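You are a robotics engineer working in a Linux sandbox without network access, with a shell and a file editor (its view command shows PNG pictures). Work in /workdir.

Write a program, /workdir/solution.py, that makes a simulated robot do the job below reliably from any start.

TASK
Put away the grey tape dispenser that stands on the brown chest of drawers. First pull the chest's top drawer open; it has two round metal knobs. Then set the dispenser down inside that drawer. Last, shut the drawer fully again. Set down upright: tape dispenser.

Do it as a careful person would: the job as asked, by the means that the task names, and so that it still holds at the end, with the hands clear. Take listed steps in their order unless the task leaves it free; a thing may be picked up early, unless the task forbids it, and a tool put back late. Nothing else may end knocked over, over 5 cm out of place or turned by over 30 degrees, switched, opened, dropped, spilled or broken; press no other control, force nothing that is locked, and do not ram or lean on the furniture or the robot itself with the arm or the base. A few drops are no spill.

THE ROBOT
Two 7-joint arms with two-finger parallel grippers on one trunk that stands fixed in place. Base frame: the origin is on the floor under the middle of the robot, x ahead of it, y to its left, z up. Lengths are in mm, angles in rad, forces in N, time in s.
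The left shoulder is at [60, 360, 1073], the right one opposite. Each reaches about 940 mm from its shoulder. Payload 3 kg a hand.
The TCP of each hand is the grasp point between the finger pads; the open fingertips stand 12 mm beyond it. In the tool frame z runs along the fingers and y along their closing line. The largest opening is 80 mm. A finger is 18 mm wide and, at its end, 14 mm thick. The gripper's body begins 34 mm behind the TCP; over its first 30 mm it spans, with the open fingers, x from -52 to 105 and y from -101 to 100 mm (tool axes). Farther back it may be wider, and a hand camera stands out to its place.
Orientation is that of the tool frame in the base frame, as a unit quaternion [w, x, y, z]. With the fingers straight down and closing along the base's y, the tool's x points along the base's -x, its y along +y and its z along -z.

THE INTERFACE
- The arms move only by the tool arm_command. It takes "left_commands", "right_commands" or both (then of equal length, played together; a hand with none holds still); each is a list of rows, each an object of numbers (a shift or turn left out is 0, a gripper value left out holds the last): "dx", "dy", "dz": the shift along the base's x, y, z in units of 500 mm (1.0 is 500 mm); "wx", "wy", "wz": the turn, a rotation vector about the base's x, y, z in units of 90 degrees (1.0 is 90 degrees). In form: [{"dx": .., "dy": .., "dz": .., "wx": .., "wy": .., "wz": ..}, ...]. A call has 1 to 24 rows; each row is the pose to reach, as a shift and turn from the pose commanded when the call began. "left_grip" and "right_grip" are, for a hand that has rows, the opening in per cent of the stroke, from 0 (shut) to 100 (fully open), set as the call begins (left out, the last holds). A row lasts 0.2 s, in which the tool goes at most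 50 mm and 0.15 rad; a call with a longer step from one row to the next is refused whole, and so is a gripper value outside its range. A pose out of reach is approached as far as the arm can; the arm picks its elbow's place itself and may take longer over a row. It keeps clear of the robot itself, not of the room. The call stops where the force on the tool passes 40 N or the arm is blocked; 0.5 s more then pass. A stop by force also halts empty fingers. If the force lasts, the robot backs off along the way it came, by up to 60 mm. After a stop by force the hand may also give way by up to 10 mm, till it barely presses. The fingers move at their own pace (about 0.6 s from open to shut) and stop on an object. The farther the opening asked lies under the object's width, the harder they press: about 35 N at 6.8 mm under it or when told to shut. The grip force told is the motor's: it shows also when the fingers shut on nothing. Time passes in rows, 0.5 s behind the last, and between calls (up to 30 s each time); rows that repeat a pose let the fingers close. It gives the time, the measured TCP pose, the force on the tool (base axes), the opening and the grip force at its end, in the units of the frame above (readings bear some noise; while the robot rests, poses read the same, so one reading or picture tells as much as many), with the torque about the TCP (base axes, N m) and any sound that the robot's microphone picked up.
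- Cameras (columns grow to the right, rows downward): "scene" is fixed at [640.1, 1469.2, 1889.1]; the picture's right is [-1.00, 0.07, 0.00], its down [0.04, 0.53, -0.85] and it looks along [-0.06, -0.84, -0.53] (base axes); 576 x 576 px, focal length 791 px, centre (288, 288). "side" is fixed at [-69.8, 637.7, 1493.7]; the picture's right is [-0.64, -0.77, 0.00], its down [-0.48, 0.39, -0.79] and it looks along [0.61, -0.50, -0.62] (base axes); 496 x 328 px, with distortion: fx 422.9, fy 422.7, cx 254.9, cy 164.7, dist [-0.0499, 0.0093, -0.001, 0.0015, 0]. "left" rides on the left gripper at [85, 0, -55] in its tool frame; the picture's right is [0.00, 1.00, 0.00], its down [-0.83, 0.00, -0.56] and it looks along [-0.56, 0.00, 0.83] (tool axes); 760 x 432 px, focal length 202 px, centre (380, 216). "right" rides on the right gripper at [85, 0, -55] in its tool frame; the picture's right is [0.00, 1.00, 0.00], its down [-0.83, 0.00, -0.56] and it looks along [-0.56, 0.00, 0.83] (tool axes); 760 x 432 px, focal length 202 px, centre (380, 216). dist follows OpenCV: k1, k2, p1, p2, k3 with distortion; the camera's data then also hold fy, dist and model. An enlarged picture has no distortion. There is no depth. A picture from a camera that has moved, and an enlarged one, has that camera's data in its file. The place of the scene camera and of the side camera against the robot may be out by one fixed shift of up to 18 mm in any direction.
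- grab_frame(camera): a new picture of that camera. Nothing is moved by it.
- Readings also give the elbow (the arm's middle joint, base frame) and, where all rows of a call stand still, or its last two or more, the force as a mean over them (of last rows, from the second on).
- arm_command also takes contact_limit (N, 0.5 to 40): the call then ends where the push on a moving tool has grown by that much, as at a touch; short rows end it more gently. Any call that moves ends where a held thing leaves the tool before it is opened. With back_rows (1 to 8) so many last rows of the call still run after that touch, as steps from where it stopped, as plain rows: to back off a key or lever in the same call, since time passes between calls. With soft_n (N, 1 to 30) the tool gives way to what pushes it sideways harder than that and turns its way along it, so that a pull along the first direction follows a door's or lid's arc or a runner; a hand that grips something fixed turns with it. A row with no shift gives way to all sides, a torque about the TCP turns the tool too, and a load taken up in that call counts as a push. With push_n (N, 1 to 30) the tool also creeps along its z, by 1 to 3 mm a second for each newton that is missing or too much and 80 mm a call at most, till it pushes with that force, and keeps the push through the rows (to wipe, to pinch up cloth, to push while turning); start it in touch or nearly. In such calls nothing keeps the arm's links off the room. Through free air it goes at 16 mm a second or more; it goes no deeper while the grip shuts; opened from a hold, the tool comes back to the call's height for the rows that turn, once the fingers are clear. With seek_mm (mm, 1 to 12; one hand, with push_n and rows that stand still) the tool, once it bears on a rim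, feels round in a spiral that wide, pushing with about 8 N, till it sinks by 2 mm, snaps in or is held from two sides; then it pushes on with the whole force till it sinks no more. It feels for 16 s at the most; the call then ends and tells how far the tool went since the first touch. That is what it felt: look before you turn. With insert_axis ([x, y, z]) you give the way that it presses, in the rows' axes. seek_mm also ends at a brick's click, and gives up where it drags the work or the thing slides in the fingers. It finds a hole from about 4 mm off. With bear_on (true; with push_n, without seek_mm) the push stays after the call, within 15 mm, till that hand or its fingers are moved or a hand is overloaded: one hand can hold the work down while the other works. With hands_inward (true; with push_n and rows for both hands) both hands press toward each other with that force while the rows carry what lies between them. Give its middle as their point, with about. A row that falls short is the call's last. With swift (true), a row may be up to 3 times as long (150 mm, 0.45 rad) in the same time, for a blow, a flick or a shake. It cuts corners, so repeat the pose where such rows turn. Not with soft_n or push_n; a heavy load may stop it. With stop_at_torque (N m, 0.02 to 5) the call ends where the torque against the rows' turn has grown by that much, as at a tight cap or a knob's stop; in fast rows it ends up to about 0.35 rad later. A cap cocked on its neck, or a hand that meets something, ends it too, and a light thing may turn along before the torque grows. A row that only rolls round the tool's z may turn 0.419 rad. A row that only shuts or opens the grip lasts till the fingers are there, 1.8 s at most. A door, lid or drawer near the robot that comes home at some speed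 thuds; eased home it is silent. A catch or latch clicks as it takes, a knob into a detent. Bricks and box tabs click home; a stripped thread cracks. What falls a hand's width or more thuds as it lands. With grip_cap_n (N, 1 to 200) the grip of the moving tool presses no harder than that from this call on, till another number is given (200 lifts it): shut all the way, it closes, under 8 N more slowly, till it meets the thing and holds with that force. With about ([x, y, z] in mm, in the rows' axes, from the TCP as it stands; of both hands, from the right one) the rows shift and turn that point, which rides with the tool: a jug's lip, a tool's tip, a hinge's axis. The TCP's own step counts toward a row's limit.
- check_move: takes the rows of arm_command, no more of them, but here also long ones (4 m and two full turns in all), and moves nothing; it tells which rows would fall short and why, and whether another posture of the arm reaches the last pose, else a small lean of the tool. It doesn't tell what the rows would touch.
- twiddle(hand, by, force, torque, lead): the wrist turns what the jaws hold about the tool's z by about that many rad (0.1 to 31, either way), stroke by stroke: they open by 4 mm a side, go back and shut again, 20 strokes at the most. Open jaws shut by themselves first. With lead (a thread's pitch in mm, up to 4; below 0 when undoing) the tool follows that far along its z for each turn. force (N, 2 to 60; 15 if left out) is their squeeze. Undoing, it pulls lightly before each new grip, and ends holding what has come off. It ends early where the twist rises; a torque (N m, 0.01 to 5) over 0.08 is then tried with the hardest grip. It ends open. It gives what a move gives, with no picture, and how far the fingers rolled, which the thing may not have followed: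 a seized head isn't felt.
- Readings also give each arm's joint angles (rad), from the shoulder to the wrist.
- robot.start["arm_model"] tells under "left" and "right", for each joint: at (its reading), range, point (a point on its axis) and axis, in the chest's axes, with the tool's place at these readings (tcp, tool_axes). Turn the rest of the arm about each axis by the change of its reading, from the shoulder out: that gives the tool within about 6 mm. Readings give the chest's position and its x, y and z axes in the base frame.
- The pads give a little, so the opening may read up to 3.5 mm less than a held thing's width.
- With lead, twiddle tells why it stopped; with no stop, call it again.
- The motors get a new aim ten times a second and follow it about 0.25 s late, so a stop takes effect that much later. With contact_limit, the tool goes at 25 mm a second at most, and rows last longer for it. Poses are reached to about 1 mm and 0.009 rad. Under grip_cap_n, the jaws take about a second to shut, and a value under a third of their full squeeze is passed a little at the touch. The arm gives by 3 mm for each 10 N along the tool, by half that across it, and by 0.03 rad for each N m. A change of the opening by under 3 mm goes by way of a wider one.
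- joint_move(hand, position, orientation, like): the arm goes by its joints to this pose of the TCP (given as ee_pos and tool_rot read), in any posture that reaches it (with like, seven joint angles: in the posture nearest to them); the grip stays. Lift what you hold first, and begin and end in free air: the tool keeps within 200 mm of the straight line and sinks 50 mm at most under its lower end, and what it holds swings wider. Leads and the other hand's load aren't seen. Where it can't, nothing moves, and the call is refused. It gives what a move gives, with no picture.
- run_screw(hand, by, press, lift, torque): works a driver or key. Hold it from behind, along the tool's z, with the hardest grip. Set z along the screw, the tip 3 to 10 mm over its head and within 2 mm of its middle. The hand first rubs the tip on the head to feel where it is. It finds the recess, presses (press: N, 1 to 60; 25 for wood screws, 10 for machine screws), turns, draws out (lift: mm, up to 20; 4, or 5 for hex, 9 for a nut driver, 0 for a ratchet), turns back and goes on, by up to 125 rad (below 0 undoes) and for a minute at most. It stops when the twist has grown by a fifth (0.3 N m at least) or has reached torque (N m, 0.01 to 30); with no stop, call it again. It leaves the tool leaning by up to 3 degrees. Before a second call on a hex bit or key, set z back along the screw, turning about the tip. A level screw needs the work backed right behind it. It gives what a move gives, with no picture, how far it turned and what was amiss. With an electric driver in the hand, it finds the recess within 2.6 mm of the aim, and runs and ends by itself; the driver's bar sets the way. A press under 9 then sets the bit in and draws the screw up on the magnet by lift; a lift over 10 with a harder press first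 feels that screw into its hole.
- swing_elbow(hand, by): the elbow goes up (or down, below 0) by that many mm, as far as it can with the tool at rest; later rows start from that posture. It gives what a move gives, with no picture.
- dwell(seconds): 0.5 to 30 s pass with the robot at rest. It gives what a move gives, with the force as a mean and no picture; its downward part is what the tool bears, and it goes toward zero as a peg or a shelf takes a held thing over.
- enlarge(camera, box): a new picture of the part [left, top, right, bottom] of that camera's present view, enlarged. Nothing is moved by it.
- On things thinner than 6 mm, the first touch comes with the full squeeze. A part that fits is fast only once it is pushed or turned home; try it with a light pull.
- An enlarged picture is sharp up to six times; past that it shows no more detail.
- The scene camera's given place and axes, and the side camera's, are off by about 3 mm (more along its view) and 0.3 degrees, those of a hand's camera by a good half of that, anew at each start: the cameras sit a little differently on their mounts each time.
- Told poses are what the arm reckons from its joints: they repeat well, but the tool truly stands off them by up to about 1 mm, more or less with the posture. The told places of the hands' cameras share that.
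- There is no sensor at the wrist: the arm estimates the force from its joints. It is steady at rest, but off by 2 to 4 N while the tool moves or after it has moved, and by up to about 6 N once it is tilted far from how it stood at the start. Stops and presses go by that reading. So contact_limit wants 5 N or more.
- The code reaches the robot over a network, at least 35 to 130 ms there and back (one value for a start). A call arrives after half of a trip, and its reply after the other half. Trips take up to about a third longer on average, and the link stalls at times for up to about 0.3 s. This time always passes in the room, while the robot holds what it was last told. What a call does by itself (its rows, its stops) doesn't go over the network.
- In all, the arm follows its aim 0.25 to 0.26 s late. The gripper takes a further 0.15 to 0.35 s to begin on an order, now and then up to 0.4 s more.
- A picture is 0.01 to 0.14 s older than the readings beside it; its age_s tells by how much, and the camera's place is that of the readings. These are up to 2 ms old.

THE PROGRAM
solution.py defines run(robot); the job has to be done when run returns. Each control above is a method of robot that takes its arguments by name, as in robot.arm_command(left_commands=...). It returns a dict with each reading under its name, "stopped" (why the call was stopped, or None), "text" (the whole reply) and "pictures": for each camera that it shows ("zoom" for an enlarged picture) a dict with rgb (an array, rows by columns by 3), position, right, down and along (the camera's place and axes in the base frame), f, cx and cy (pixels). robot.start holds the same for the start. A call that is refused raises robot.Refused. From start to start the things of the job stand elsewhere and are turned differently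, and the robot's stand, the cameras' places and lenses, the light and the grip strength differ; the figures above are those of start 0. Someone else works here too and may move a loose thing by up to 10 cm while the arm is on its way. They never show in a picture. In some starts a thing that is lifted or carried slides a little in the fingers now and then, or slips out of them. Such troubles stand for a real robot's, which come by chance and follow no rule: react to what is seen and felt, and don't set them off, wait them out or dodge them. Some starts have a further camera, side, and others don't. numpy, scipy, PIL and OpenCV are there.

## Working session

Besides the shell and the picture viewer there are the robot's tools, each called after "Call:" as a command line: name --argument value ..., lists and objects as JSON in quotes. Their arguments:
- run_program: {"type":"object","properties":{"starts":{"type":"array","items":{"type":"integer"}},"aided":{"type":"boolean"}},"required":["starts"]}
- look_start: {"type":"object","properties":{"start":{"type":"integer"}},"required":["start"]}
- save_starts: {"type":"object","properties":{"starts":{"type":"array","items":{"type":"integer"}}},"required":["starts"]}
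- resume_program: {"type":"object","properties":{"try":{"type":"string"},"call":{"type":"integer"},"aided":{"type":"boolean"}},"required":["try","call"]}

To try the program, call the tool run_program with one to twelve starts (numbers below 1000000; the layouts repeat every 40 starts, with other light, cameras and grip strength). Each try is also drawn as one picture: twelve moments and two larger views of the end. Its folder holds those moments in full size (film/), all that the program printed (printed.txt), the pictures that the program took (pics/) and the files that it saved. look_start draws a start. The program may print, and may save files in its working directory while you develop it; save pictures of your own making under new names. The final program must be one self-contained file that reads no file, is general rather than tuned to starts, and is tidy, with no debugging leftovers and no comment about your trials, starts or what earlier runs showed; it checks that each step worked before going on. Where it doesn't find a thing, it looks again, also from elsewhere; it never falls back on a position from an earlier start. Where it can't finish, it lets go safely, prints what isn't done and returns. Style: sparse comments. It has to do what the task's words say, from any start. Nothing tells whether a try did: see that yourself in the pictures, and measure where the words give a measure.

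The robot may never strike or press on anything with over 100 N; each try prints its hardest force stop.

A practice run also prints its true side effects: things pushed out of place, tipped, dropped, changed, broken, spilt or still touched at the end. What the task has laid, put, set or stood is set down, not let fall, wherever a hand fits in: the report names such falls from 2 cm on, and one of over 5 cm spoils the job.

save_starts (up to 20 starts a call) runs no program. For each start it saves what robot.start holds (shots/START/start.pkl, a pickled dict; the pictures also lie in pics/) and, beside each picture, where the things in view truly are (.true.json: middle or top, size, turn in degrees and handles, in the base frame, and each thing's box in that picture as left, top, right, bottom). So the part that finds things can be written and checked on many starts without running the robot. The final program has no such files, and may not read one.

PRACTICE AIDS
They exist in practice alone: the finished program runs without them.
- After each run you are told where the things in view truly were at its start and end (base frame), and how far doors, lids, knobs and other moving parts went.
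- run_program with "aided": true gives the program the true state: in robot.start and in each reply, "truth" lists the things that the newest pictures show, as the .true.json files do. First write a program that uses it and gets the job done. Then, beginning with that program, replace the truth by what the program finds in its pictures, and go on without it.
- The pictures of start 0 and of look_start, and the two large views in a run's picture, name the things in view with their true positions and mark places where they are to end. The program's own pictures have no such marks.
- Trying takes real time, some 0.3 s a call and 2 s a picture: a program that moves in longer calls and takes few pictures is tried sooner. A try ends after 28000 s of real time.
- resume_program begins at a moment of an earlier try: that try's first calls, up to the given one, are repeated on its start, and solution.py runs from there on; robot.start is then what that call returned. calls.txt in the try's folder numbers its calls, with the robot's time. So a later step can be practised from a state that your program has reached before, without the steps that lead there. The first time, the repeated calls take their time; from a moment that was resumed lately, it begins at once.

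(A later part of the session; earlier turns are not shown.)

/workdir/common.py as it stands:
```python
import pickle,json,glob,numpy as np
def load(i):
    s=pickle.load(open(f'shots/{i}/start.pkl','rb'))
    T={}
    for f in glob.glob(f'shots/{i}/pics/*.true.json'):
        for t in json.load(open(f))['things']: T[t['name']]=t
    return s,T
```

View /tmp/scene0.png

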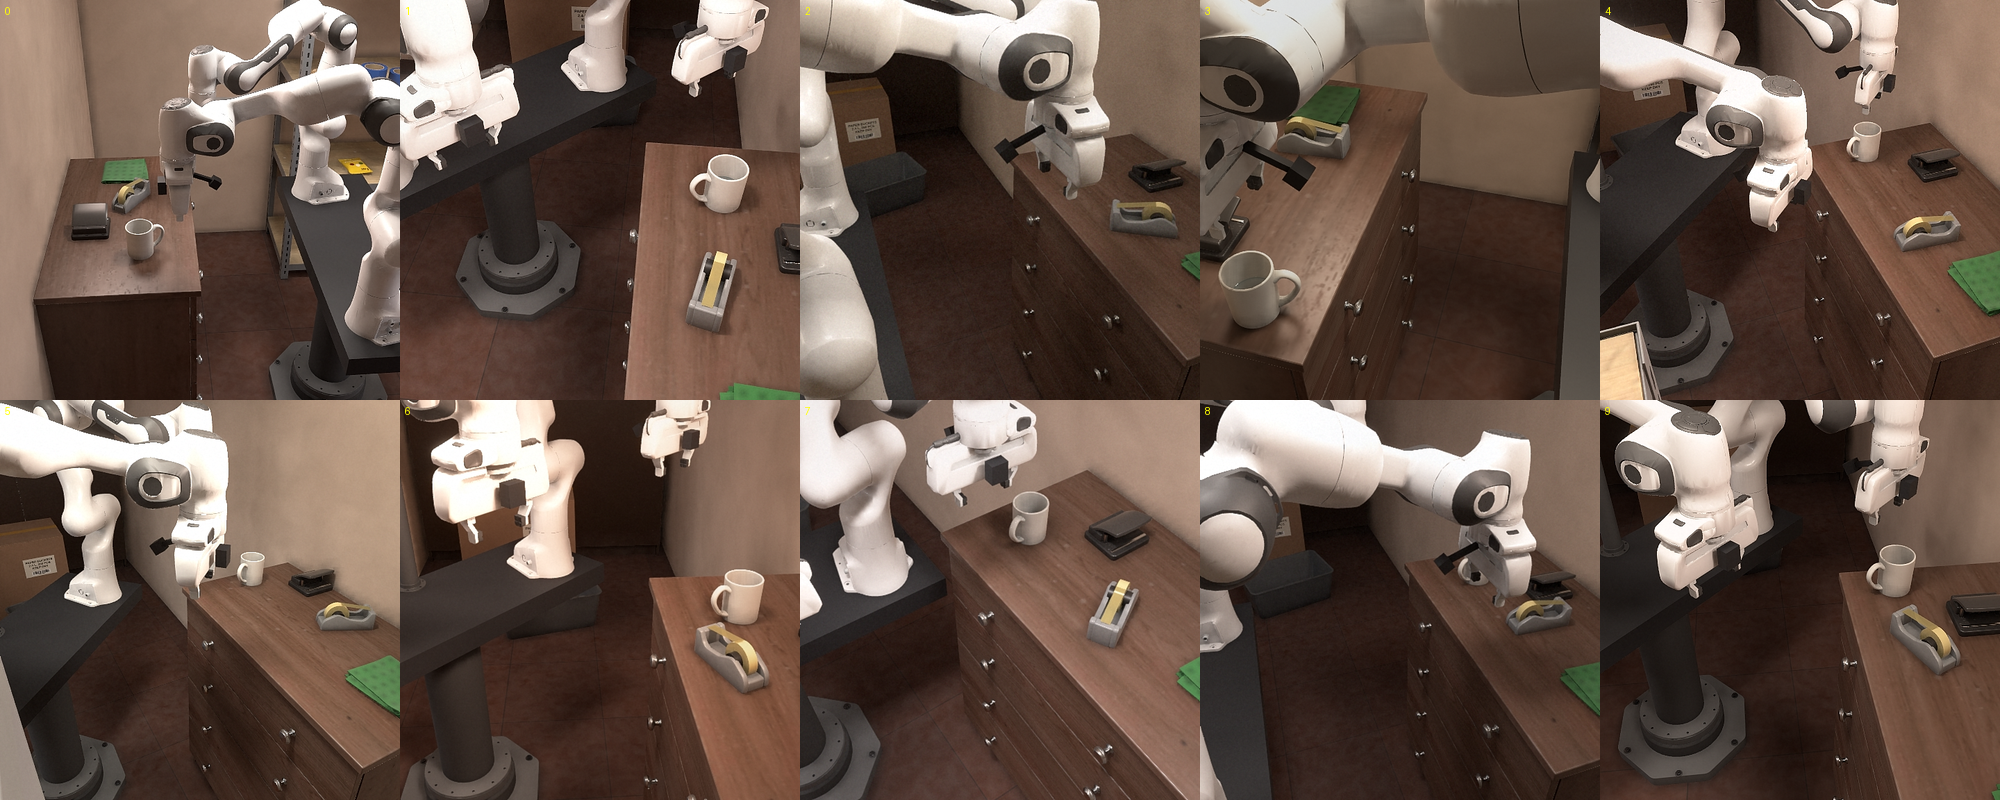

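View /tmp/scene1.png

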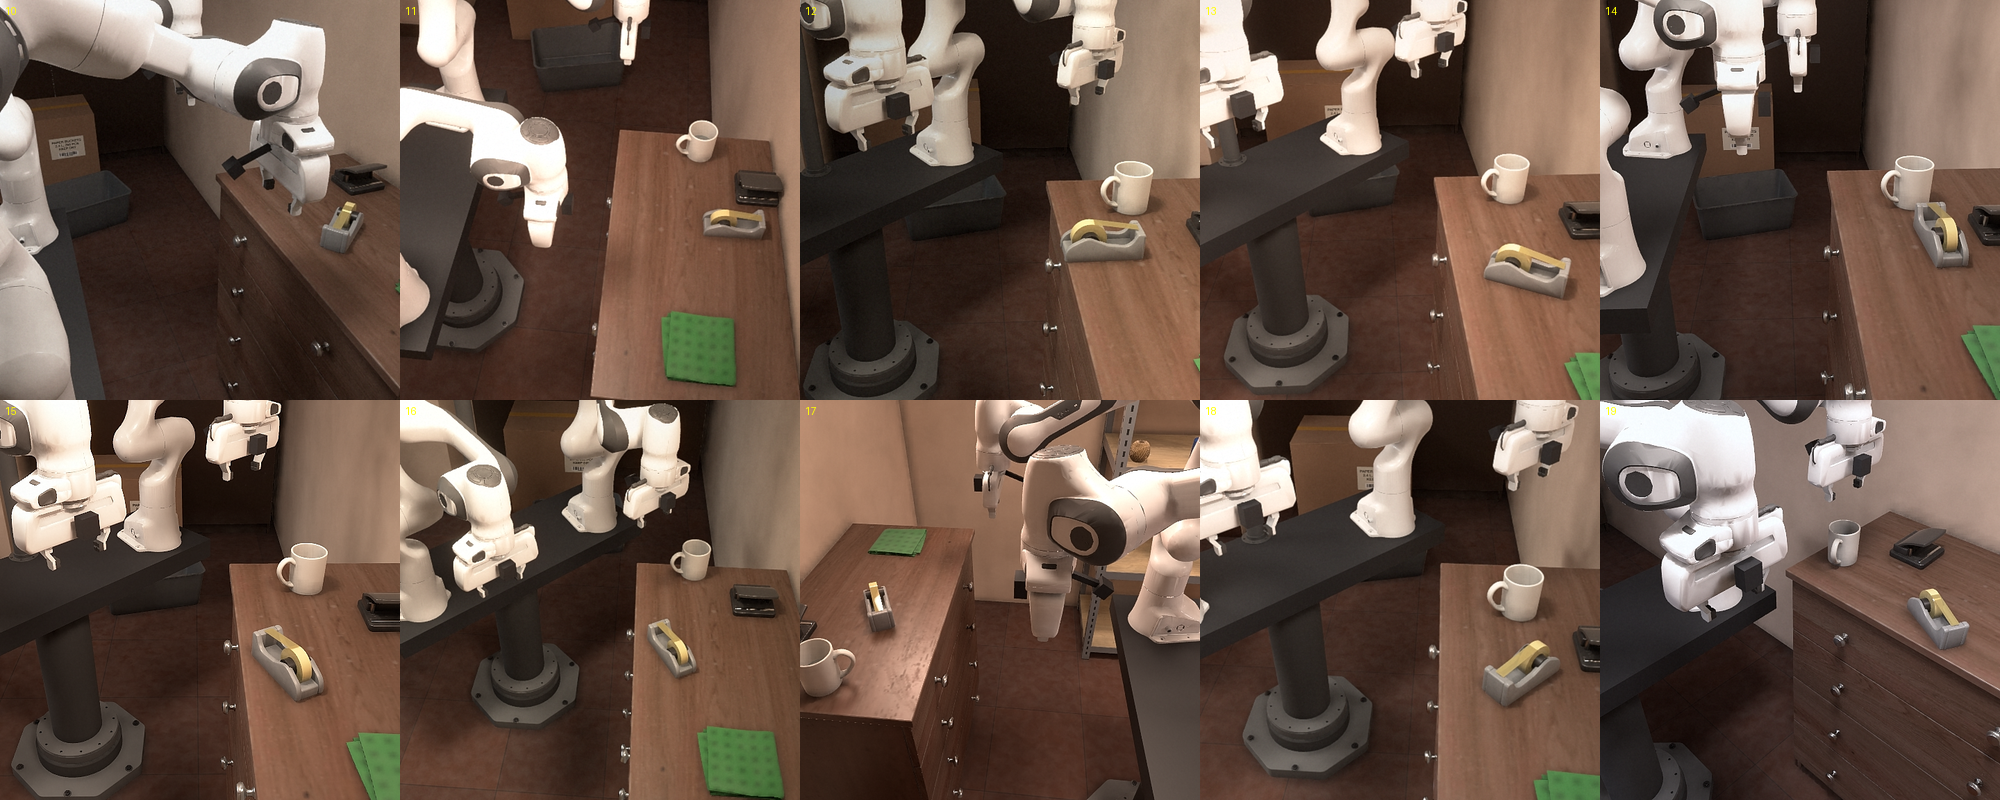

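```bash
cd /workdir; python3 - <<'E'
from common import *
from PIL import Image, ImageDraw
ids=[1,7,14,19,26,11]
im=Image.new('RGB',(2*760,3*432))
for k in range(2):
    for j,i in enumerate(ids[k*3:k*3+3]):
        s,T=load(i)
        for c,cam in enumerate(['right','left']):
            p=Image.fromarray(s['pictures'][cam]['rgb'])
            ImageDraw.Draw(p).text((5,5),f'{i} {cam}',fill='yellow')
            im.paste(p,(c*760,j*432))
    im.save(f'/tmp/hand{k}.png')
for i in (1,7,14): print(load(i)[0]['text'])
E
```

```text
clock: 0.0
left_ee_pos: [644.2, 155.8, 1118.7]
left_tool_rot: [0.001, 0.001, 1.0, 0.0]
left_force: [0.0, 0.0, 0.0]
left_moment: [0.0, 0.0, 0.0]
left_opening: 80.0
left_finger_force: 0.0
left_joint angles: [0.258, 0.188, 0.086, 1.703, -0.017, 1.25, 0.347]
left_elbow: [194.2, 316.9, 1367.9]
right_ee_pos: [532.8, -310.8, 1119.4]
right_tool_rot: [0.0, 0.0, 1.0, 0.0]
right_force: [0.0, 0.0, 0.0]
right_moment: [0.0, 0.0, 0.0]
right_opening: 80.0
right_finger_force: 0.0
right_joint angles: [0.031, -0.251, 0.068, 2.22, 0.019, 1.173, 0.089]
right_elbow: [61.0, -354.0, 1399.9]
chest position: [-0.1, -0.1, 1073.1]
chest axes: [[1.0, 0.0, 0.0], [0.0, 1.0, 0.0], [0.0, 0.0, 1.0]]
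clock: 0.0
left_ee_pos: [365.7, 486.4, 1140.0]
left_tool_rot: [0.0, 0.002, 1.0, 0.0]
left_force: [0.0, 0.0, 0.0]
left_moment: [0.0, 0.0, 0.0]
left_opening: 79.9
left_finger_force: 0.0
left_joint angles: [-0.309, -0.733, -0.066, 2.555, -0.045, 1.319, -0.351]
left_elbow: [-85.2, 320.0, 1363.0]
right_ee_pos: [483.8, 41.5, 1135.4]
right_tool_rot: [0.0, 0.0, 1.0, 0.0]
right_force: [0.0, 0.0, 0.0]
right_moment: [0.0, 0.0, 0.0]
right_opening: 79.9
right_finger_force: 0.0
right_joint angles: [0.675, 0.072, 0.087, 1.813, -0.007, 1.257, 0.763]
right_elbow: [137.0, -289.0, 1381.9]
chest position: [0.2, 0.1, 1073.0]
chest axes: [[1.0, 0.0, 0.0], [0.0, 1.0, 0.0], [0.0, 0.0, 1.0]]
clock: 0.0
left_ee_pos: [476.3, -91.7, 1088.4]
left_tool_rot: [0.0, 0.0, 1.0, 0.0]
left_force: [0.0, 0.0, 0.0]
left_moment: [0.0, 0.0, 0.0]
left_opening: 79.9
left_finger_force: 0.0
left_joint angles: [0.7, 0.19, 0.136, 1.778, -0.028, 1.173, 0.845]
left_elbow: [160.1, 261.0, 1368.0]
right_ee_pos: [366.2, -413.5, 1069.5]
right_tool_rot: [0.0, 0.0, 1.0, 0.0]
right_force: [0.0, 0.0, 0.0]
right_moment: [0.0, 0.0, 0.0]
right_opening: 79.9
right_finger_force: 0.1
right_joint angles: [-0.171, -0.773, -0.002, 2.761, -0.002, 1.154, -0.173]
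right_elbow: [-98.8, -333.1, 1357.1]
chest position: [-0.0, -0.2, 1073.2]
chest axes: [[1.0, 0.0, 0.0], [0.0, 1.0, 0.0], [0.0, 0.0, 1.0]]
```

View /tmp/hand0.png

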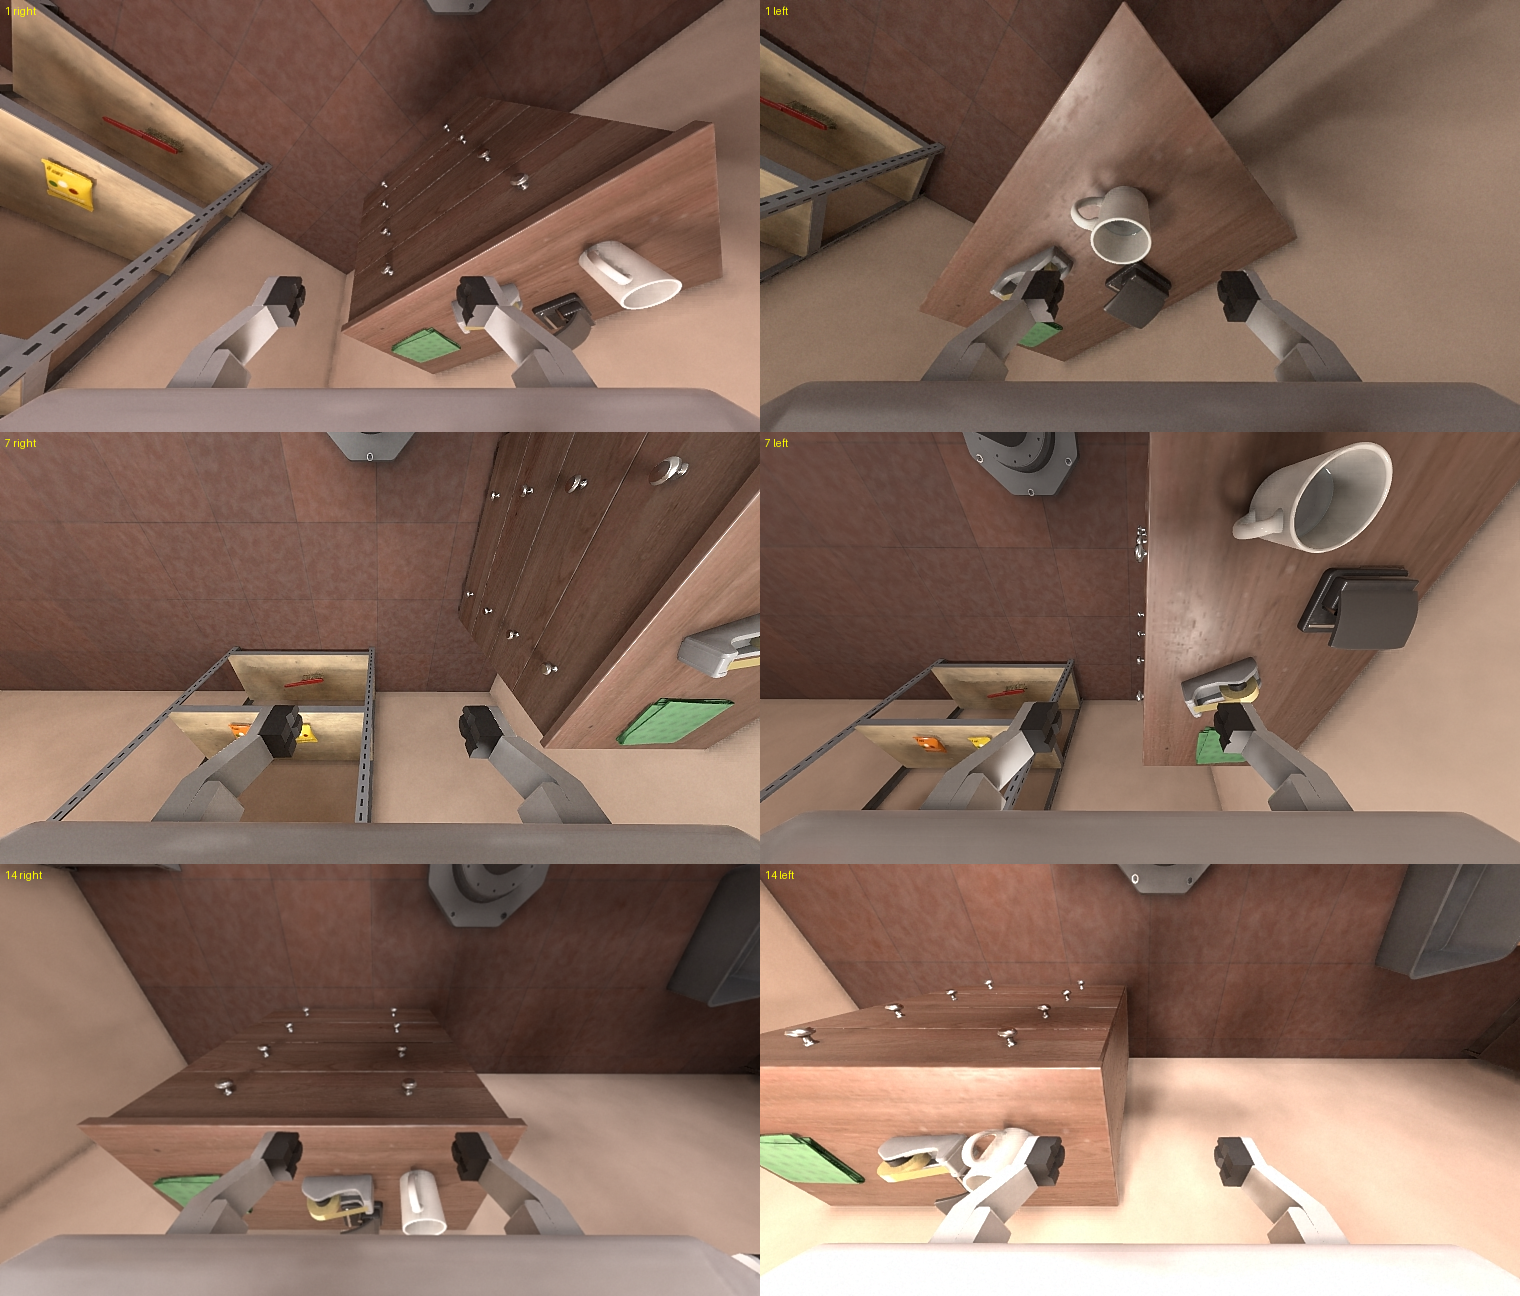

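View /tmp/hand1.png

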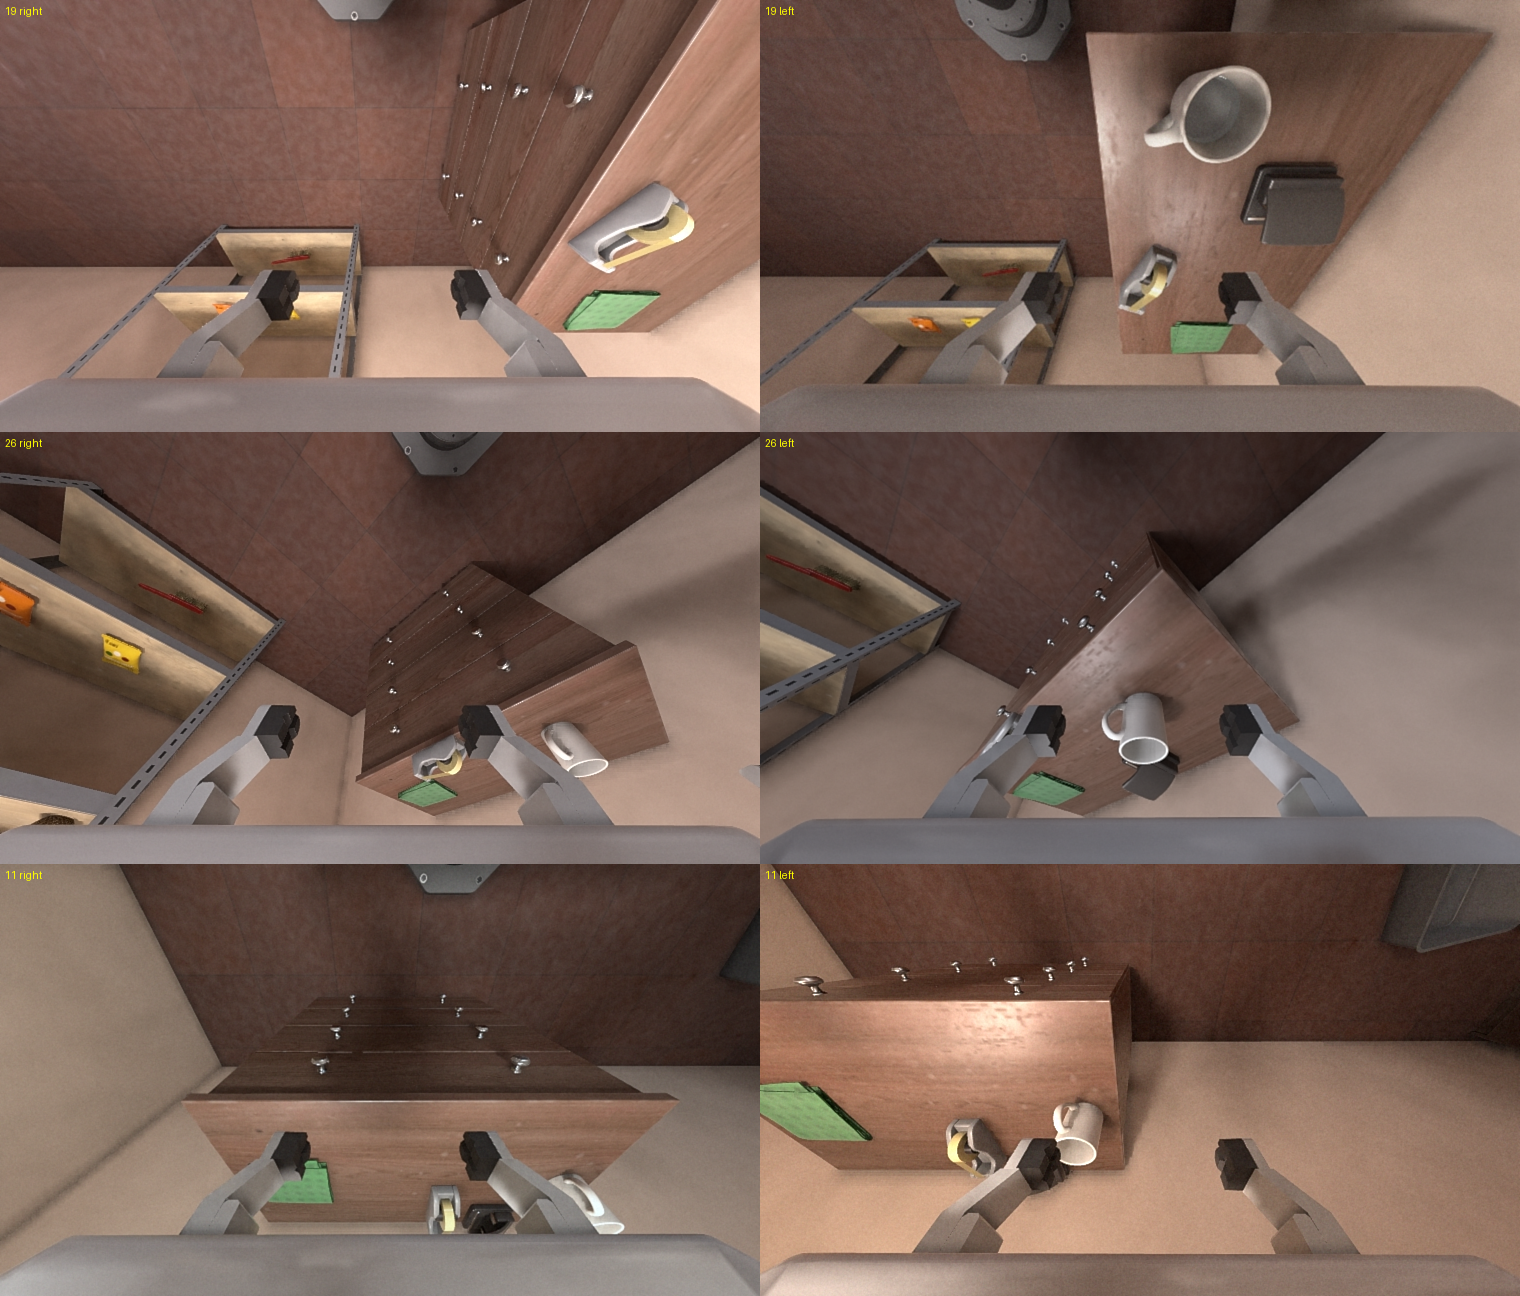

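```bash
cd /workdir; cat >> common.py <<'E'
def ray(p,u,v):
    d=np.array(p['along'])+np.array(p['right'])*(u-p['cx'])/p['f']+np.array(p['down'])*(v-p['cy'])/p['f']
    return d/np.linalg.norm(d)
def onz(p,u,v,z):
    d=ray(p,u,v); o=np.array(p['position']); return o+d*(z-o[2])/d[2]
def proj(p,X):
    X=np.asarray(X,float)-p['position']
    z=X@p['along']; x=X@p['right']/z; y=X@p['down']/z
    if 'dist' in p:
        k1,k2,p1,p2,k3=p['dist']; r=x*x+y*y; g=1+k1*r+k2*r*r+k3*r**3
        x,y=x*g+2*p1*x*y+p2*(r+2*x*x),y*g+p1*(r+2*y*y)+2*p2*x*y
    return np.stack([p['cx']+p['f']*x,p['cy']+p.get('fy',p['f'])*y],-1),z
def ortho(p,z,x0,x1,y0,y1,res=1.0):
    import cv2
    xs=np.arange(x1,x0,-res); ys=np.arange(y1,y0,-res)
    X=np.stack(np.broadcast_arrays(xs[:,None],ys[None,:],z),-1)
    uv,d=proj(p,X); uv[d<1]=-10
    return cv2.remap(p['rgb'],(uv[...,0]-.5).astype('f4'),(uv[...,1]-.5).astype('f4'),cv2.INTER_CUBIC)
E
python3 - <<'E'
from common import *
s,T=load(0)
p=s['pictures']['right']
print(onz(p,200,184,880),onz(p,731,184,880))
p=s['pictures']['left']
print(onz(p,428,110,880),onz(p,407,306,880),onz(p,90,306,880))
p=s['pictures']['scene']
for uv in [(416,251),(499,515),(402,293),(576,505)]: print(onz(p,*uv,740))
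from PIL import Image
import cv2
ims=[]
for i in (1,13):
    s,T=load(i)
    im=ortho(s['pictures']['scene'],740,-300,500,-600,600,1.0).copy()
    for x in range(-300,500,100): cv2.line(im,(0,500-x),(1200,500-x),(0,255,0),1); cv2.putText(im,str(x),(5,500-x),0,.5,(255,255,0))
    for y in range(-600,600,100): cv2.line(im,(600-y,0),(600-y,800),(0,255,0),1); cv2.putText(im,str(y),(600-y,15),0,.5,(255,255,0))
    ims.append(im[150:650])
Image.fromarray(np.vstack(ims)).save('/tmp/a.png')
E
```

```text
[ 548.90825657 -443.66579052  880.        ] [549.22817227 344.36448731 880.        ]
[548.80673348 346.71916899 880.        ] [984.11337068 351.29973478 880.        ] [ 982.35980737 -439.74474242  880.        ]
[ 117.43222404 -533.0272961   740.        ]
[171.75508439 470.66599453 740.        ]
[ 203.23770647 -308.01179509  740.        ]
[ 18.51627371 457.09199061 740.        ]
```

View /tmp/a.png

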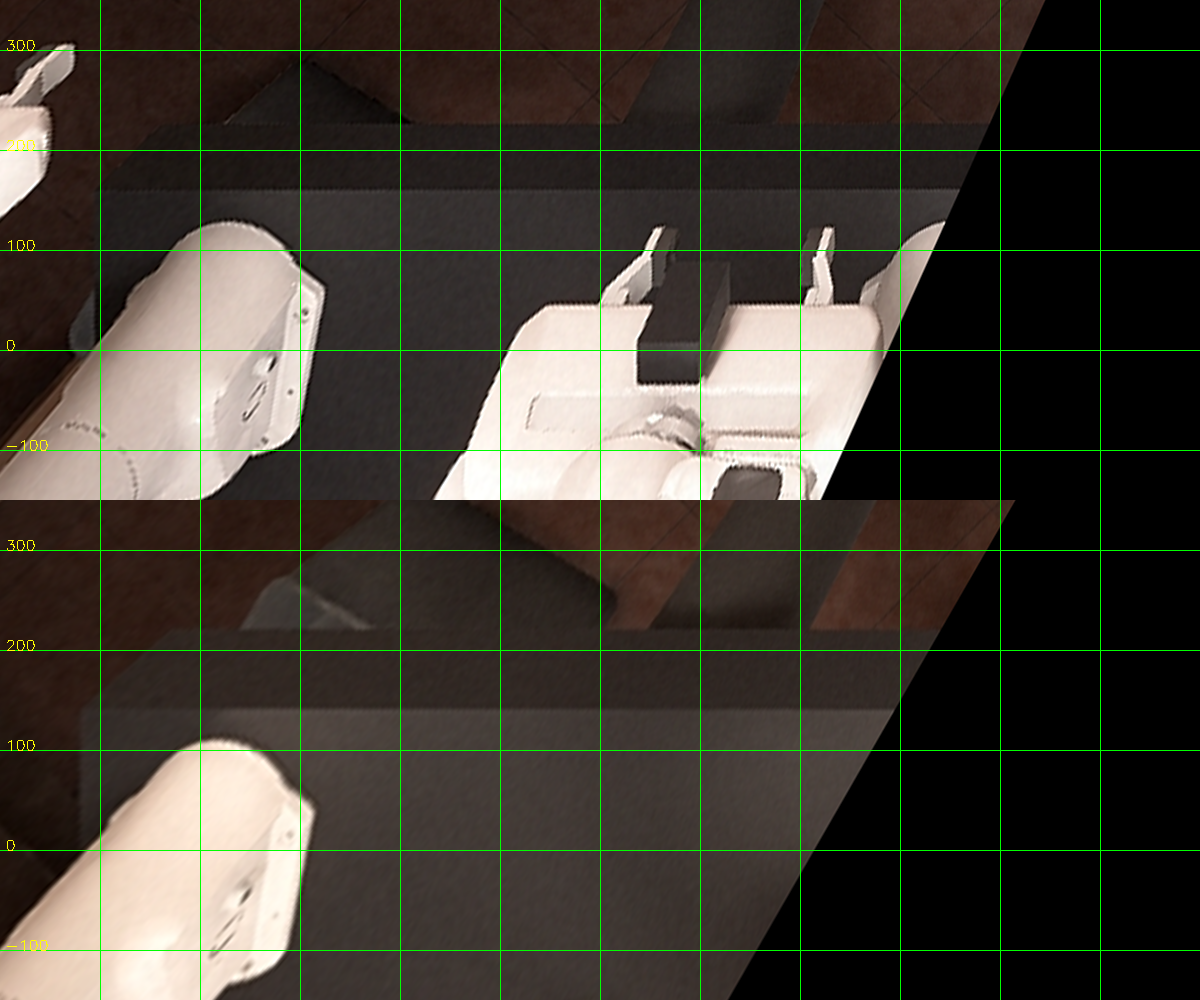

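```bash
cd /workdir; cat > lib0.py <<'E'
import numpy as np, pickle, time
from scipy.spatial.transform import Rotation as Rot
UP=np.array([0,0,1.])
class Bot:
    def __init__(s,robot):
        s.r=robot; s.last=robot.start; s.n=0; s.saved=[]
    def pose(s,h):
        q=s.last[h+'_tool_rot']
        return np.array(s.last[h+'_ee_pos']),Rot.from_quat([*q[1:],q[0]]).as_matrix()
    def show(s,h,tag=''):
        L=s.last
        print(tag,L['clock'],L[h+'_ee_pos'],'F',L[h+'_force'],'M',L[h+'_moment'],'open',L[h+'_opening'],L[h+'_finger_force'],'q',L[h+'_joint angles'],L['stopped'],list(L.get('pictures',{})))
    def line(s,h,p,R=None,step=40,turn=.12,grip=None,hold=0,**kw):
        while True:
            p0,R0=s.pose(h)
            if R is None: R=R0
            d=np.asarray(p)-p0; w=Rot.from_matrix(R@R0.T).as_rotvec()
            n=max(1,int(np.ceil(max(np.linalg.norm(d)/step,np.linalg.norm(w)/turn))))
            rows=[dict(zip(('dx','dy','dz','wx','wy','wz'),map(float,[*(d*k/n/500),*(w*k/n/(np.pi/2))]))) for k in range(1,min(n,24-hold)+1)]
            rows+=[rows[-1]]*hold
            a={h+'_commands':rows,**kw}
            if grip is not None: a[h+'_grip']=grip
            t=time.time()
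            s.last=s.r.arm_command(**a); s.show(h,'line %.1fs'%(time.time()-t))
            if n<=24-hold or s.last['stopped']: return s.last
    def grip(s,h,g,**kw):
        s.last=s.r.arm_command(**{h+'_commands':[{}]*1,h+'_grip':g},**kw); s.show(h,'grip'); return s.last
    def snap(s,cam,tag,box=None):
        r=s.r.grab_frame(camera=cam) if box is None else s.r.enlarge(camera=cam,box=[float(b) for b in box])
        p=r['pictures'][cam if box is None else 'zoom']
        print('snap',tag,p['rgb'].shape,p['f'],p['cx'],p['cy'])
        s.saved.append((tag,dict(p),r.get('truth'))); pickle.dump(s.saved,open('snaps.pkl','wb'))
        return p
def proj(p,X):
    X=np.asarray(X,float)-p['position']; z=X@p['along']
    return np.stack([p['cx']+p['f']*(X@p['right'])/z,p['cy']+p['f']*(X@p['down'])/z],-1)
def frame(z,y):
    return np.column_stack([np.cross(y,z),y,z])
def tilted(a,deg):
    t=np.radians(deg); return frame(a*np.sin(t)-UP*np.cos(t),np.cross(UP,a))
def truth(r,name):
    return [t for t in r['truth'] if t['name']==name][0]
E
cat > solution.py <<'E'
exec(open('/workdir/lib0.py').read())
E
cp lib0.py solution.py; cat >> solution.py <<'E'
def run(robot):
    b=Bot(robot); h='right'
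    print(robot.start['truth'])
    d=truth(robot.start,'top supply chest drawer'); a=-np.array(d['axis']); a/=np.linalg.norm(a); l=np.cross(UP,a)
    k=np.array(d['handles'][1])
    t=truth(robot.start,'tape dispenser'); c=np.array(t['centre'])
    b.line('left',[400,400,1200])
    b.line(h,c+[0,0,130],tilted(a,0))
    print(b.last['text'])
    p=b.snap(h,'above'); u,v=proj(p,c); b.snap(h,'abovez',[u-90,v-90,u+90,v+90])
    b.line(h,k-a*130+UP*300,tilted(a,0))
    b.line(h,k-a*130+UP*110,tilted(a,30))
    p=b.snap(h,'front'); u,v=proj(p,k); b.snap(h,'frontz',[u-50,v-50,u+50,v+50])
    R=tilted(a,50)
    b.line(h,k-R[:,2]*60,R)
    p=b.snap(h,'near'); u,v=proj(p,k); b.snap(h,'nearz',[u-50,v-50,u+50,v+50])
    b.line(h,k,R,contact_limit=10,grip=70)
    p=b.snap(h,'at'); u,v=proj(p,k); b.snap(h,'atz',[u-80,v-80,u+80,v+80])
    b.grip(h,0)
    print(b.last['text'])
    b.snap(h,'gripz',[u-80,v-80,u+80,v+80])
    b.line(h,k-a*100,R,step=15)
    b.line(h,k-a*220,R,step=15)
    print(b.last['text'])
    b.grip(h,70)
    b.line(h,k-a*220-R[:,2]*50,R)
    b.line(h,k-a*220-R[:,2]*50+UP*200,tilted(a,20))
    b.line(h,k-a*80+l*200+UP*250,tilted(a,0))
    b.snap(h,'inside')
    b.line(h,k-a*80+l*200+UP*250,tilted(a,-30))
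    b.snap(h,'inside2')
    b.snap('scene','scene')
E
```

```text
(no output)
```

Call:
run_program --starts '[8]' --aided true

```text
start 8: the program ran to its end; ended at 28 s after 26 calls; force stops 0; side effects: none; picture: runs/003_start8/film.png
truly, at the start (base frame, mm): top supply chest drawer middle [805.0, -50.0, 749.0], slid to 0.0 (shut 0.0, open 343.0); tape dispenser middle [861.0, -65.0, 916.0], turned 178.0 degrees; folded cleaning cloth middle [877.0, -320.0, 890.0], turned -90.0 degrees; mug middle [797.0, 178.0, 927.0], turned -160.0 degrees; hole punch lever middle [970.0, 48.0, 938.0], turned to -0.0 degrees (shut 0.0, open 16.0)
truly, at the end (base frame, mm): top supply chest drawer middle [622.0, -50.0, 749.0], slid to 183.3 (shut 0.0, open 343.0); tape dispenser middle [861.0, -65.0, 916.0], turned 178.0 degrees; top supply chest drawer inside top [683.0, -50.0, 715.0], turned -90.0 degrees; pencil middle [528.0, 5.0, 726.0], turned -92.0 degrees; pencil middle [512.0, 6.0, 719.0], turned -93.0 degrees; mug middle [797.0, 178.0, 927.0], turned -160.0 degrees; marker pen middle [532.0, 212.0, 724.0], turned -86.0 degrees; hole punch lever middle [970.0, 48.0, 938.0], turned to -0.0 degrees (shut 0.0, open 16.0); folded cleaning cloth middle [877.0, -320.0, 890.0], turned -90.0 degrees; hole punch middle [970.0, 58.0, 899.0], turned 0.0 degrees
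truly, parts that move: top supply chest drawer slides from 0 (shut) to 343 (open) mm: 0 at the start, 0 to 183.3 on the way, 183.3 at the end; hole punch lever turns from 0 (shut) to 16 (open) degrees: -0 at the start, -0 to -0 on the way, -0 at the end; second supply chest drawer slides from 0 (shut) to 343 (open) mm: 0 at the start, 0 to 0 on the way, 0 at the end
.0, 0.2, 1073.0]
chest axes: [[1.0, 0.0, 0.0], [0.0, 1.0, 0.0], [0.0, 0.0, 1.0]]
snap gripz (432, 760, 3) 544.3 384.3 -18.4
line 3.6s 17.5 [538.2, -250.7, 769.0] F [8.7, 4.5, 0.4] M [-0.03, 0.06, -0.08] open 34.3 25.3 q [-1.211, 1.265, 1.077, 2.546, -2.829, 1.066, 1.859] None []
line 3.6s 19.4 [451.0, -250.8, 769.3] F [10.5, -0.2, -4.5] M [0.26, -0.02, 0.18] open 34.3 25.0 q [-1.216, 1.07, 1.044, 2.779, -2.875, 1.143, 2.077] None []
clock: 19.4
left_ee_pos: [400.4, 399.9, 1199.5]
left_tool_rot: [0.001, 0.0, 1.0, 0.0]
left_force: [0.3, 2.1, 2.8]
left_moment: [-0.12, -0.08, 0.03]
left_opening: 79.9
left_finger_force: 0.0
left_joint angles: [-0.021, -0.691, -0.07, 2.375, -0.045, 1.452, -0.068]
left_elbow: [-77.9, 363.2, 1368.9]
right_ee_pos: [451.0, -250.8, 769.3]
right_tool_rot: [0.42, 0.001, 0.907, -0.002]
right_force: [10.5, -0.2, -4.5]
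right_moment: [0.26, -0.02, 0.18]
right_opening: 34.3
right_finger_force: 25.0
right_joint angles: [-1.216, 1.07, 1.044, 2.779, -2.875, 1.143, 2.077]
right_elbow: [230.1, -614.0, 1188.1]
right hand out of reach, approached as far as the arm can: row 7 (row 7: joint 5, 7 at its end (1 is at the shoulder); short by 8.0 mm and 0.017 rad)
right joints allow a turn about the tool's z of: [0.0, -6.283]
chest position: [0.3, 0.2, 1073.0]
chest axes: [[1.0, 0.0, -0.0003], [0.0, 1.0, 0.0], [0.0003, 0.0, 1.0]]
grip 21.4 [451.0, -250.8, 769.3] F [0.0, -1.7, 0.4] M [0.09, 0.0, 0.14] open 56.3 0.1 q [-1.216, 1.07, 1.044, 2.779, -2.873, 1.143, 2.077] None []
line 1.6s 22.6 [399.9, -248.0, 791.9] F [-0.3, -0.6, -0.2] M [0.01, 0.03, 0.07] open 56.3 0.1 q [-1.325, 1.031, 1.108, 2.95, -2.862, 1.216, 2.073] stopped in row 3 (right hand): the arm was blocked (forearm on something outside); the commanded pose is now the measured one []
line 1.1s 23.4 [399.7, -246.0, 793.4] F [-0.9, -0.5, 0.9] M [0.0, 0.07, 0.03] open 56.3 0.1 q [-1.328, 1.031, 1.119, 2.948, -2.852, 1.204, 2.063] stopped in row 2 (right hand): the arm was blocked (forearm on something outside); the commanded pose is now the measured one []
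line 3.2s 25.8 [554.9, -51.2, 1019.4] F [-1.2, 1.0, 0.1] M [-0.26, -0.19, -0.1] open 56.3 0.1 q [-0.679, 1.148, 1.674, 1.911, -1.133, 1.524, 1.243] None []
snap inside (432, 760, 3) 201.6 380.0 216.0
line 2.0s 27.4 [554.6, -50.6, 1018.4] F [-2.6, -0.1, -1.2] M [-0.17, -0.22, -0.06] open 56.3 0.2 q [-0.471, 1.248, 1.593, 1.504, -0.785, 1.857, 1.124] None []
snap inside2 (432, 760, 3) 201.6 380.0 216.0
snap scene (576, 576, 3) 635.7 288.0 288.0
```

```bash
cd /workdir; ls runs/003_start8 runs/003_start8/*/; cat runs/003_start8/printed.txt | cut -c1-330; cat runs/003_start8/calls.txt | cut -c1-150
```

```text
runs/003_start8:
calls.txt
film
film.png
pics
printed.txt
snaps.pkl
solution.py

runs/003_start8/film/:
00_0s.png
01_6s.png
02_6s.png
03_14s.png
04_14s.png
05_19s.png
06_19s.png
07_26s.png
08_26s.png
09_27s.png
10_27s.png
11_28s.png

runs/003_start8/pics/:
000_left.json
000_left.png
000_right.json
000_right.png
000_scene.json
000_scene.png
000_side.json
000_side.png
003_right.json
003_right.png
004_zoom.json
004_zoom.png
008_right.json
008_right.png
009_zoom.json
009_zoom.png
011_right.json
011_right.png
012_zoom.json
012_zoom.png
015_right.json
015_right.png
016_zoom.json
016_zoom.png
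018_zoom.json
018_zoom.png
027_right.json
027_right.png
029_right.json
029_right.png
030_scene.json
030_scene.png
[{'name': 'top supply chest drawer', 'centre': [805.0, -50.0, 749.0], 'handles': [[635.0, 151.0, 769.0], [635.0, -251.0, 769.0]], 'moves': 'slides', 'axis': [-1.0, 0.0, 0.0], 'now': 0.0, 'shut_open': [0.0, 343.0]}, {'name': 'tape dispenser', 'centre': [861.0, -65.0, 916.0], 'size': [150.0, 58.0, 72.0], 'yaw': 178.0, 'tilt': 0, '
line 1.8s 1.4 [399.7, 399.8, 1199.8] F [-0.5, 0.3, 1.1] M [-0.02, -0.16, 0.11] open 79.9 0.1 q [-0.019, -0.695, -0.072, 2.377, -0.044, 1.452, -0.072] None []
line 1.9s 3.5 [794.4, -97.6, 1063.5] F [-0.6, -1.0, 0.6] M [0.01, -0.04, -0.13] open 79.9 0.0 q [0.318, 1.014, 0.084, 0.511, -0.072, 1.616, 0.358] None []
clock: 3.5
left_ee_pos: [400.0, 399.6, 1199.9]
left_tool_rot: [0.001, 0.0, 1.0, 0.0]
left_force: [2.9, 3.5, 2.7]
left_moment: [-0.29, 0.32, 0.03]
left_opening: 79.9
left_finger_force: 0.1
left_joint angles: [-0.021, -0.691, -0.07, 2.375, -0.044, 1.454, -0.068]
left_elbow: [-77.9, 363.2, 1368.9]
right_ee_pos: [794.4, -97.6, 1063.5]
right_tool_rot: [0.001, 0.0, 1.0, 0.0]
right_force: [-0.6, -1.0, 0.6]
right_moment: [0.01, -0.04, -0.13]
right_opening: 79.9
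right_finger_force: 0.0
right_joint angles: [0.318, 1.014, 0.084, 0.511, -0.072, 1.616, 0.358]
right_elbow: [354.1, -256.1, 1170.0]
right hand out of reach, approached as far as the arm can: row 6 (row 6: the arm is stretched; short by 38.0 mm and 0.0 rad)
right joints allow a turn about the tool's z of: [1.745, -4.014]
chest position: [0.0, 0.2, 1073.0]
chest axes: [[1.0, 0.0, 0.0], [0.0, 1.0, 0.0], [0.0, 0.0, 1.0]]
snap above (432, 760, 3) 201.6 380.0 216.0
snap abovez (432, 760, 3) 483.8 318.3 193.9
line 3.0s 6.3 [504.6, -251.1, 1068.5] F [-0.4, -0.3, 0.2] M [-0.14, -0.01, -0.02] open 79.9 0.0 q [0.173, -0.267, 0.063, 2.372, 0.021, 1.033, 0.223] None []
line 3.2s 8.6 [504.9, -250.5, 879.5] F [-1.1, -0.5, 0.5] M [0.03, -0.09, 0.07] open 79.9 0.0 q [-0.199, 0.126, 0.283, 2.531, -1.93, 0.084, 1.988] None []
snap front (432, 760, 3) 201.6 380.0 216.0
snap frontz (432, 760, 3) 870.9 378.3 224.2
line 2.1s 10.7 [589.6, -251.5, 807.7] F [-0.3, -0.6, 0.9] M [0.0, 0.08, 0.06] open 79.9 0.0 q [-1.007, 0.92, 1.072, 2.402, -2.637, 0.824, 2.068] None []
snap near (432, 760, 3) 201.6 380.0 216.0
snap nearz (432, 760, 3) 870.9 380.0 179.3
line 3.4s 13.7 [634.9, -250.5, 768.9] F [-1.6, -2.1, 0.9] M [0.03, -0.1, 0.16] open 56.0 0.1 q [-1.007, 1.215, 1.054, 2.232, -2.702, 0.876, 1.862] None []
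snap at (432, 760, 3) 201.6 380.0 216.0
snap atz (432, 760, 3) 544.3 384.3 -18.4
grip 15.5 [634.9, -250.7, 769.0] F [-1.7, -1.8, 0.1] M [0.06, -0.23, 0.06] open 34.3 24.9 q [-1.007, 1.215, 1.054, 2.232, -2.702, 0.876, 1.862] None []
clock: 15.5
left_ee_pos: [400.0, 400.0, 1199.6]
left_tool_rot: [0.001, 0.0, 1.0, 0.0]
left_force: [0.5, 2.8, 2.8]
left_mean force: [0.54, 2.57, 2.62]
left_moment: [-0.02, -0.01, 0.15]
left_opening: 79.9
left_finger_force: 0.0
left_joint angles: [-0.021, -0.691, -0.07, 2.375, -0.045, 1.452, -0.068]
left_elbow: [-77.9, 363.2, 1368.9]
right_ee_pos: [634.9, -250.7, 769.0]
right_tool_rot: [0.422, -0.001, 0.907, 0.002]
right_force: [-1.7, -1.8, 0.1]
right_mean force: [-1.66, -1.93, 0.28]
right_moment: [0.06, -0.23, 0.06]
right_opening: 34.3
right_finger_force: 24.9
right_joint angles: [-1.007, 1.215, 1.054, 2.232, -2.702, 0.876, 1.862]
right_elbow: [287.1, -583.9, 1144.8]
right joints allow a turn about the tool's z of: [0.524, -6.283]
chest position: [0.0, 0.2, 1073.0]
chest axes: [[1.0, 0.0, 0.0], [0.0, 1.0, 0.0], [0.0, 0.0, 1.0]]
snap gripz (432, 760, 3) 544.3 384.3 -18.4
line 3.6s 17.5 [538.2, -250.7, 769.0] F [8.7, 4.5, 0.4] M [-0.03, 0.06, -0.08] open 34.3 25.3 q [-1.211, 1.265, 1.077, 2.546, -2.829, 1.066, 1.859] None []
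line 3.6s 19.4 [451.0, -250.8, 769.3] F [10.5, -0.2, -4.5] M [0.26, -0.02, 0.18] open 34.3 25.0 q [-1.216, 1.07, 1.044, 2.779, -2.875, 1.143, 2.077] None []
clock: 19.4
left_ee_pos: [400.4, 399.9, 1199.5]
left_tool_rot: [0.001, 0.0, 1.0, 0.0]
left_force: [0.3, 2.1, 2.8]
left_moment: [-0.12, -0.08, 0.03]
left_opening: 79.9
left_finger_force: 0.0
left_joint angles: [-0.021, -0.691, -0.07, 2.375, -0.045, 1.452, -0.068]
left_elbow: [-77.9, 363.2, 1368.9]
right_ee_pos: [451.0, -250.8, 769.3]
right_tool_rot: [0.42, 0.001, 0.907, -0.002]
right_force: [10.5, -0.2, -4.5]
right_moment: [0.26, -0.02, 0.18]
right_opening: 34.3
right_finger_force: 25.0
right_joint angles: [-1.216, 1.07, 1.044, 2.779, -2.875, 1.143, 2.077]
right_elbow: [230.1, -614.0, 1188.1]
right hand out of reach, approached as far as the arm can: row 7 (row 7: joint 5, 7 at its end (1 is at the shoulder); short by 8.0 mm and 0.017 rad)
right joints allow a turn about the tool's z of: [0.0, -6.283]
chest position: [0.3, 0.2, 1073.0]
chest axes: [[1.0, 0.0, -0.0003], [0.0, 1.0, 0.0], [0.0003, 0.0, 1.0]]
grip 21.4 [451.0, -250.8, 769.3] F [0.0, -1.7, 0.4] M [0.09, 0.0, 0.14] open 56.3 0.1 q [-1.216, 1.07, 1.044, 2.779, -2.873, 1.143, 2.077] None []
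line 1.6s 22.6 [399.9, -248.0, 791.9] F [-0.3, -0.6, -0.2] M [0.01, 0.03, 0.07] open 56.3 0.1 q [-1.325, 1.031, 1.108, 2.95, -2.862, 1.216, 2.073] stopped in row 3 (right hand): the arm was blocked (forearm on something outside); the commanded pose is now the measured one []
line 1.1s 23.4 [399.7, -246.0, 793.4] F [-0.9, -0.5, 0.9] M [0.0, 0.07, 0.03] open 56.3 0.1 q [-1.328, 1.031, 1.119, 2.948, -2.852, 1.204, 2.063] stopped in row 2 (right hand): the arm was blocked (forearm on something outside); the commanded pose is now the measured one []
line 3.2s 25.8 [554.9, -51.2, 1019.4] F [-1.2, 1.0, 0.1] M [-0.26, -0.19, -0.1] open 56.3 0.1 q [-0.679, 1.148, 1.674, 1.911, -1.133, 1.524, 1.243] None []
snap inside (432, 760, 3) 201.6 380.0 216.0
line 2.0s 27.4 [554.6, -50.6, 1018.4] F [-2.6, -0.1, -1.2] M [-0.17, -0.22, -0.06] open 56.3 0.2 q [-0.471, 1.248, 1.593, 1.504, -0.785, 1.857, 1.124] None []
snap inside2 (432, 760, 3) 201.6 380.0 216.0
snap scene (576, 576, 3) 635.7 288.0 288.0
1 1.4 s arm_command
2 3.5 s arm_command
3 3.5 s grab_frame
4 3.6 s enlarge
5 6.3 s arm_command
6 8.6 s arm_command
7 8.7 s grab_frame
8 8.7 s enlarge
9 10.7 s arm_command
10 10.7 s grab_frame
11 10.8 s enlarge
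12 13.7 s arm_command
13 13.7 s grab_frame
14 13.8 s enlarge
15 15.5 s arm_command
16 15.5 s enlarge
17 17.5 s arm_command
18 19.4 s arm_command
19 21.4 s arm_command
20 22.6 s arm_command
21 23.4 s arm_command
22 25.8 s arm_command
23 25.8 s grab_frame
24 27.4 s arm_command
25 27.4 s grab_frame
26 27.5 s grab_frame
```

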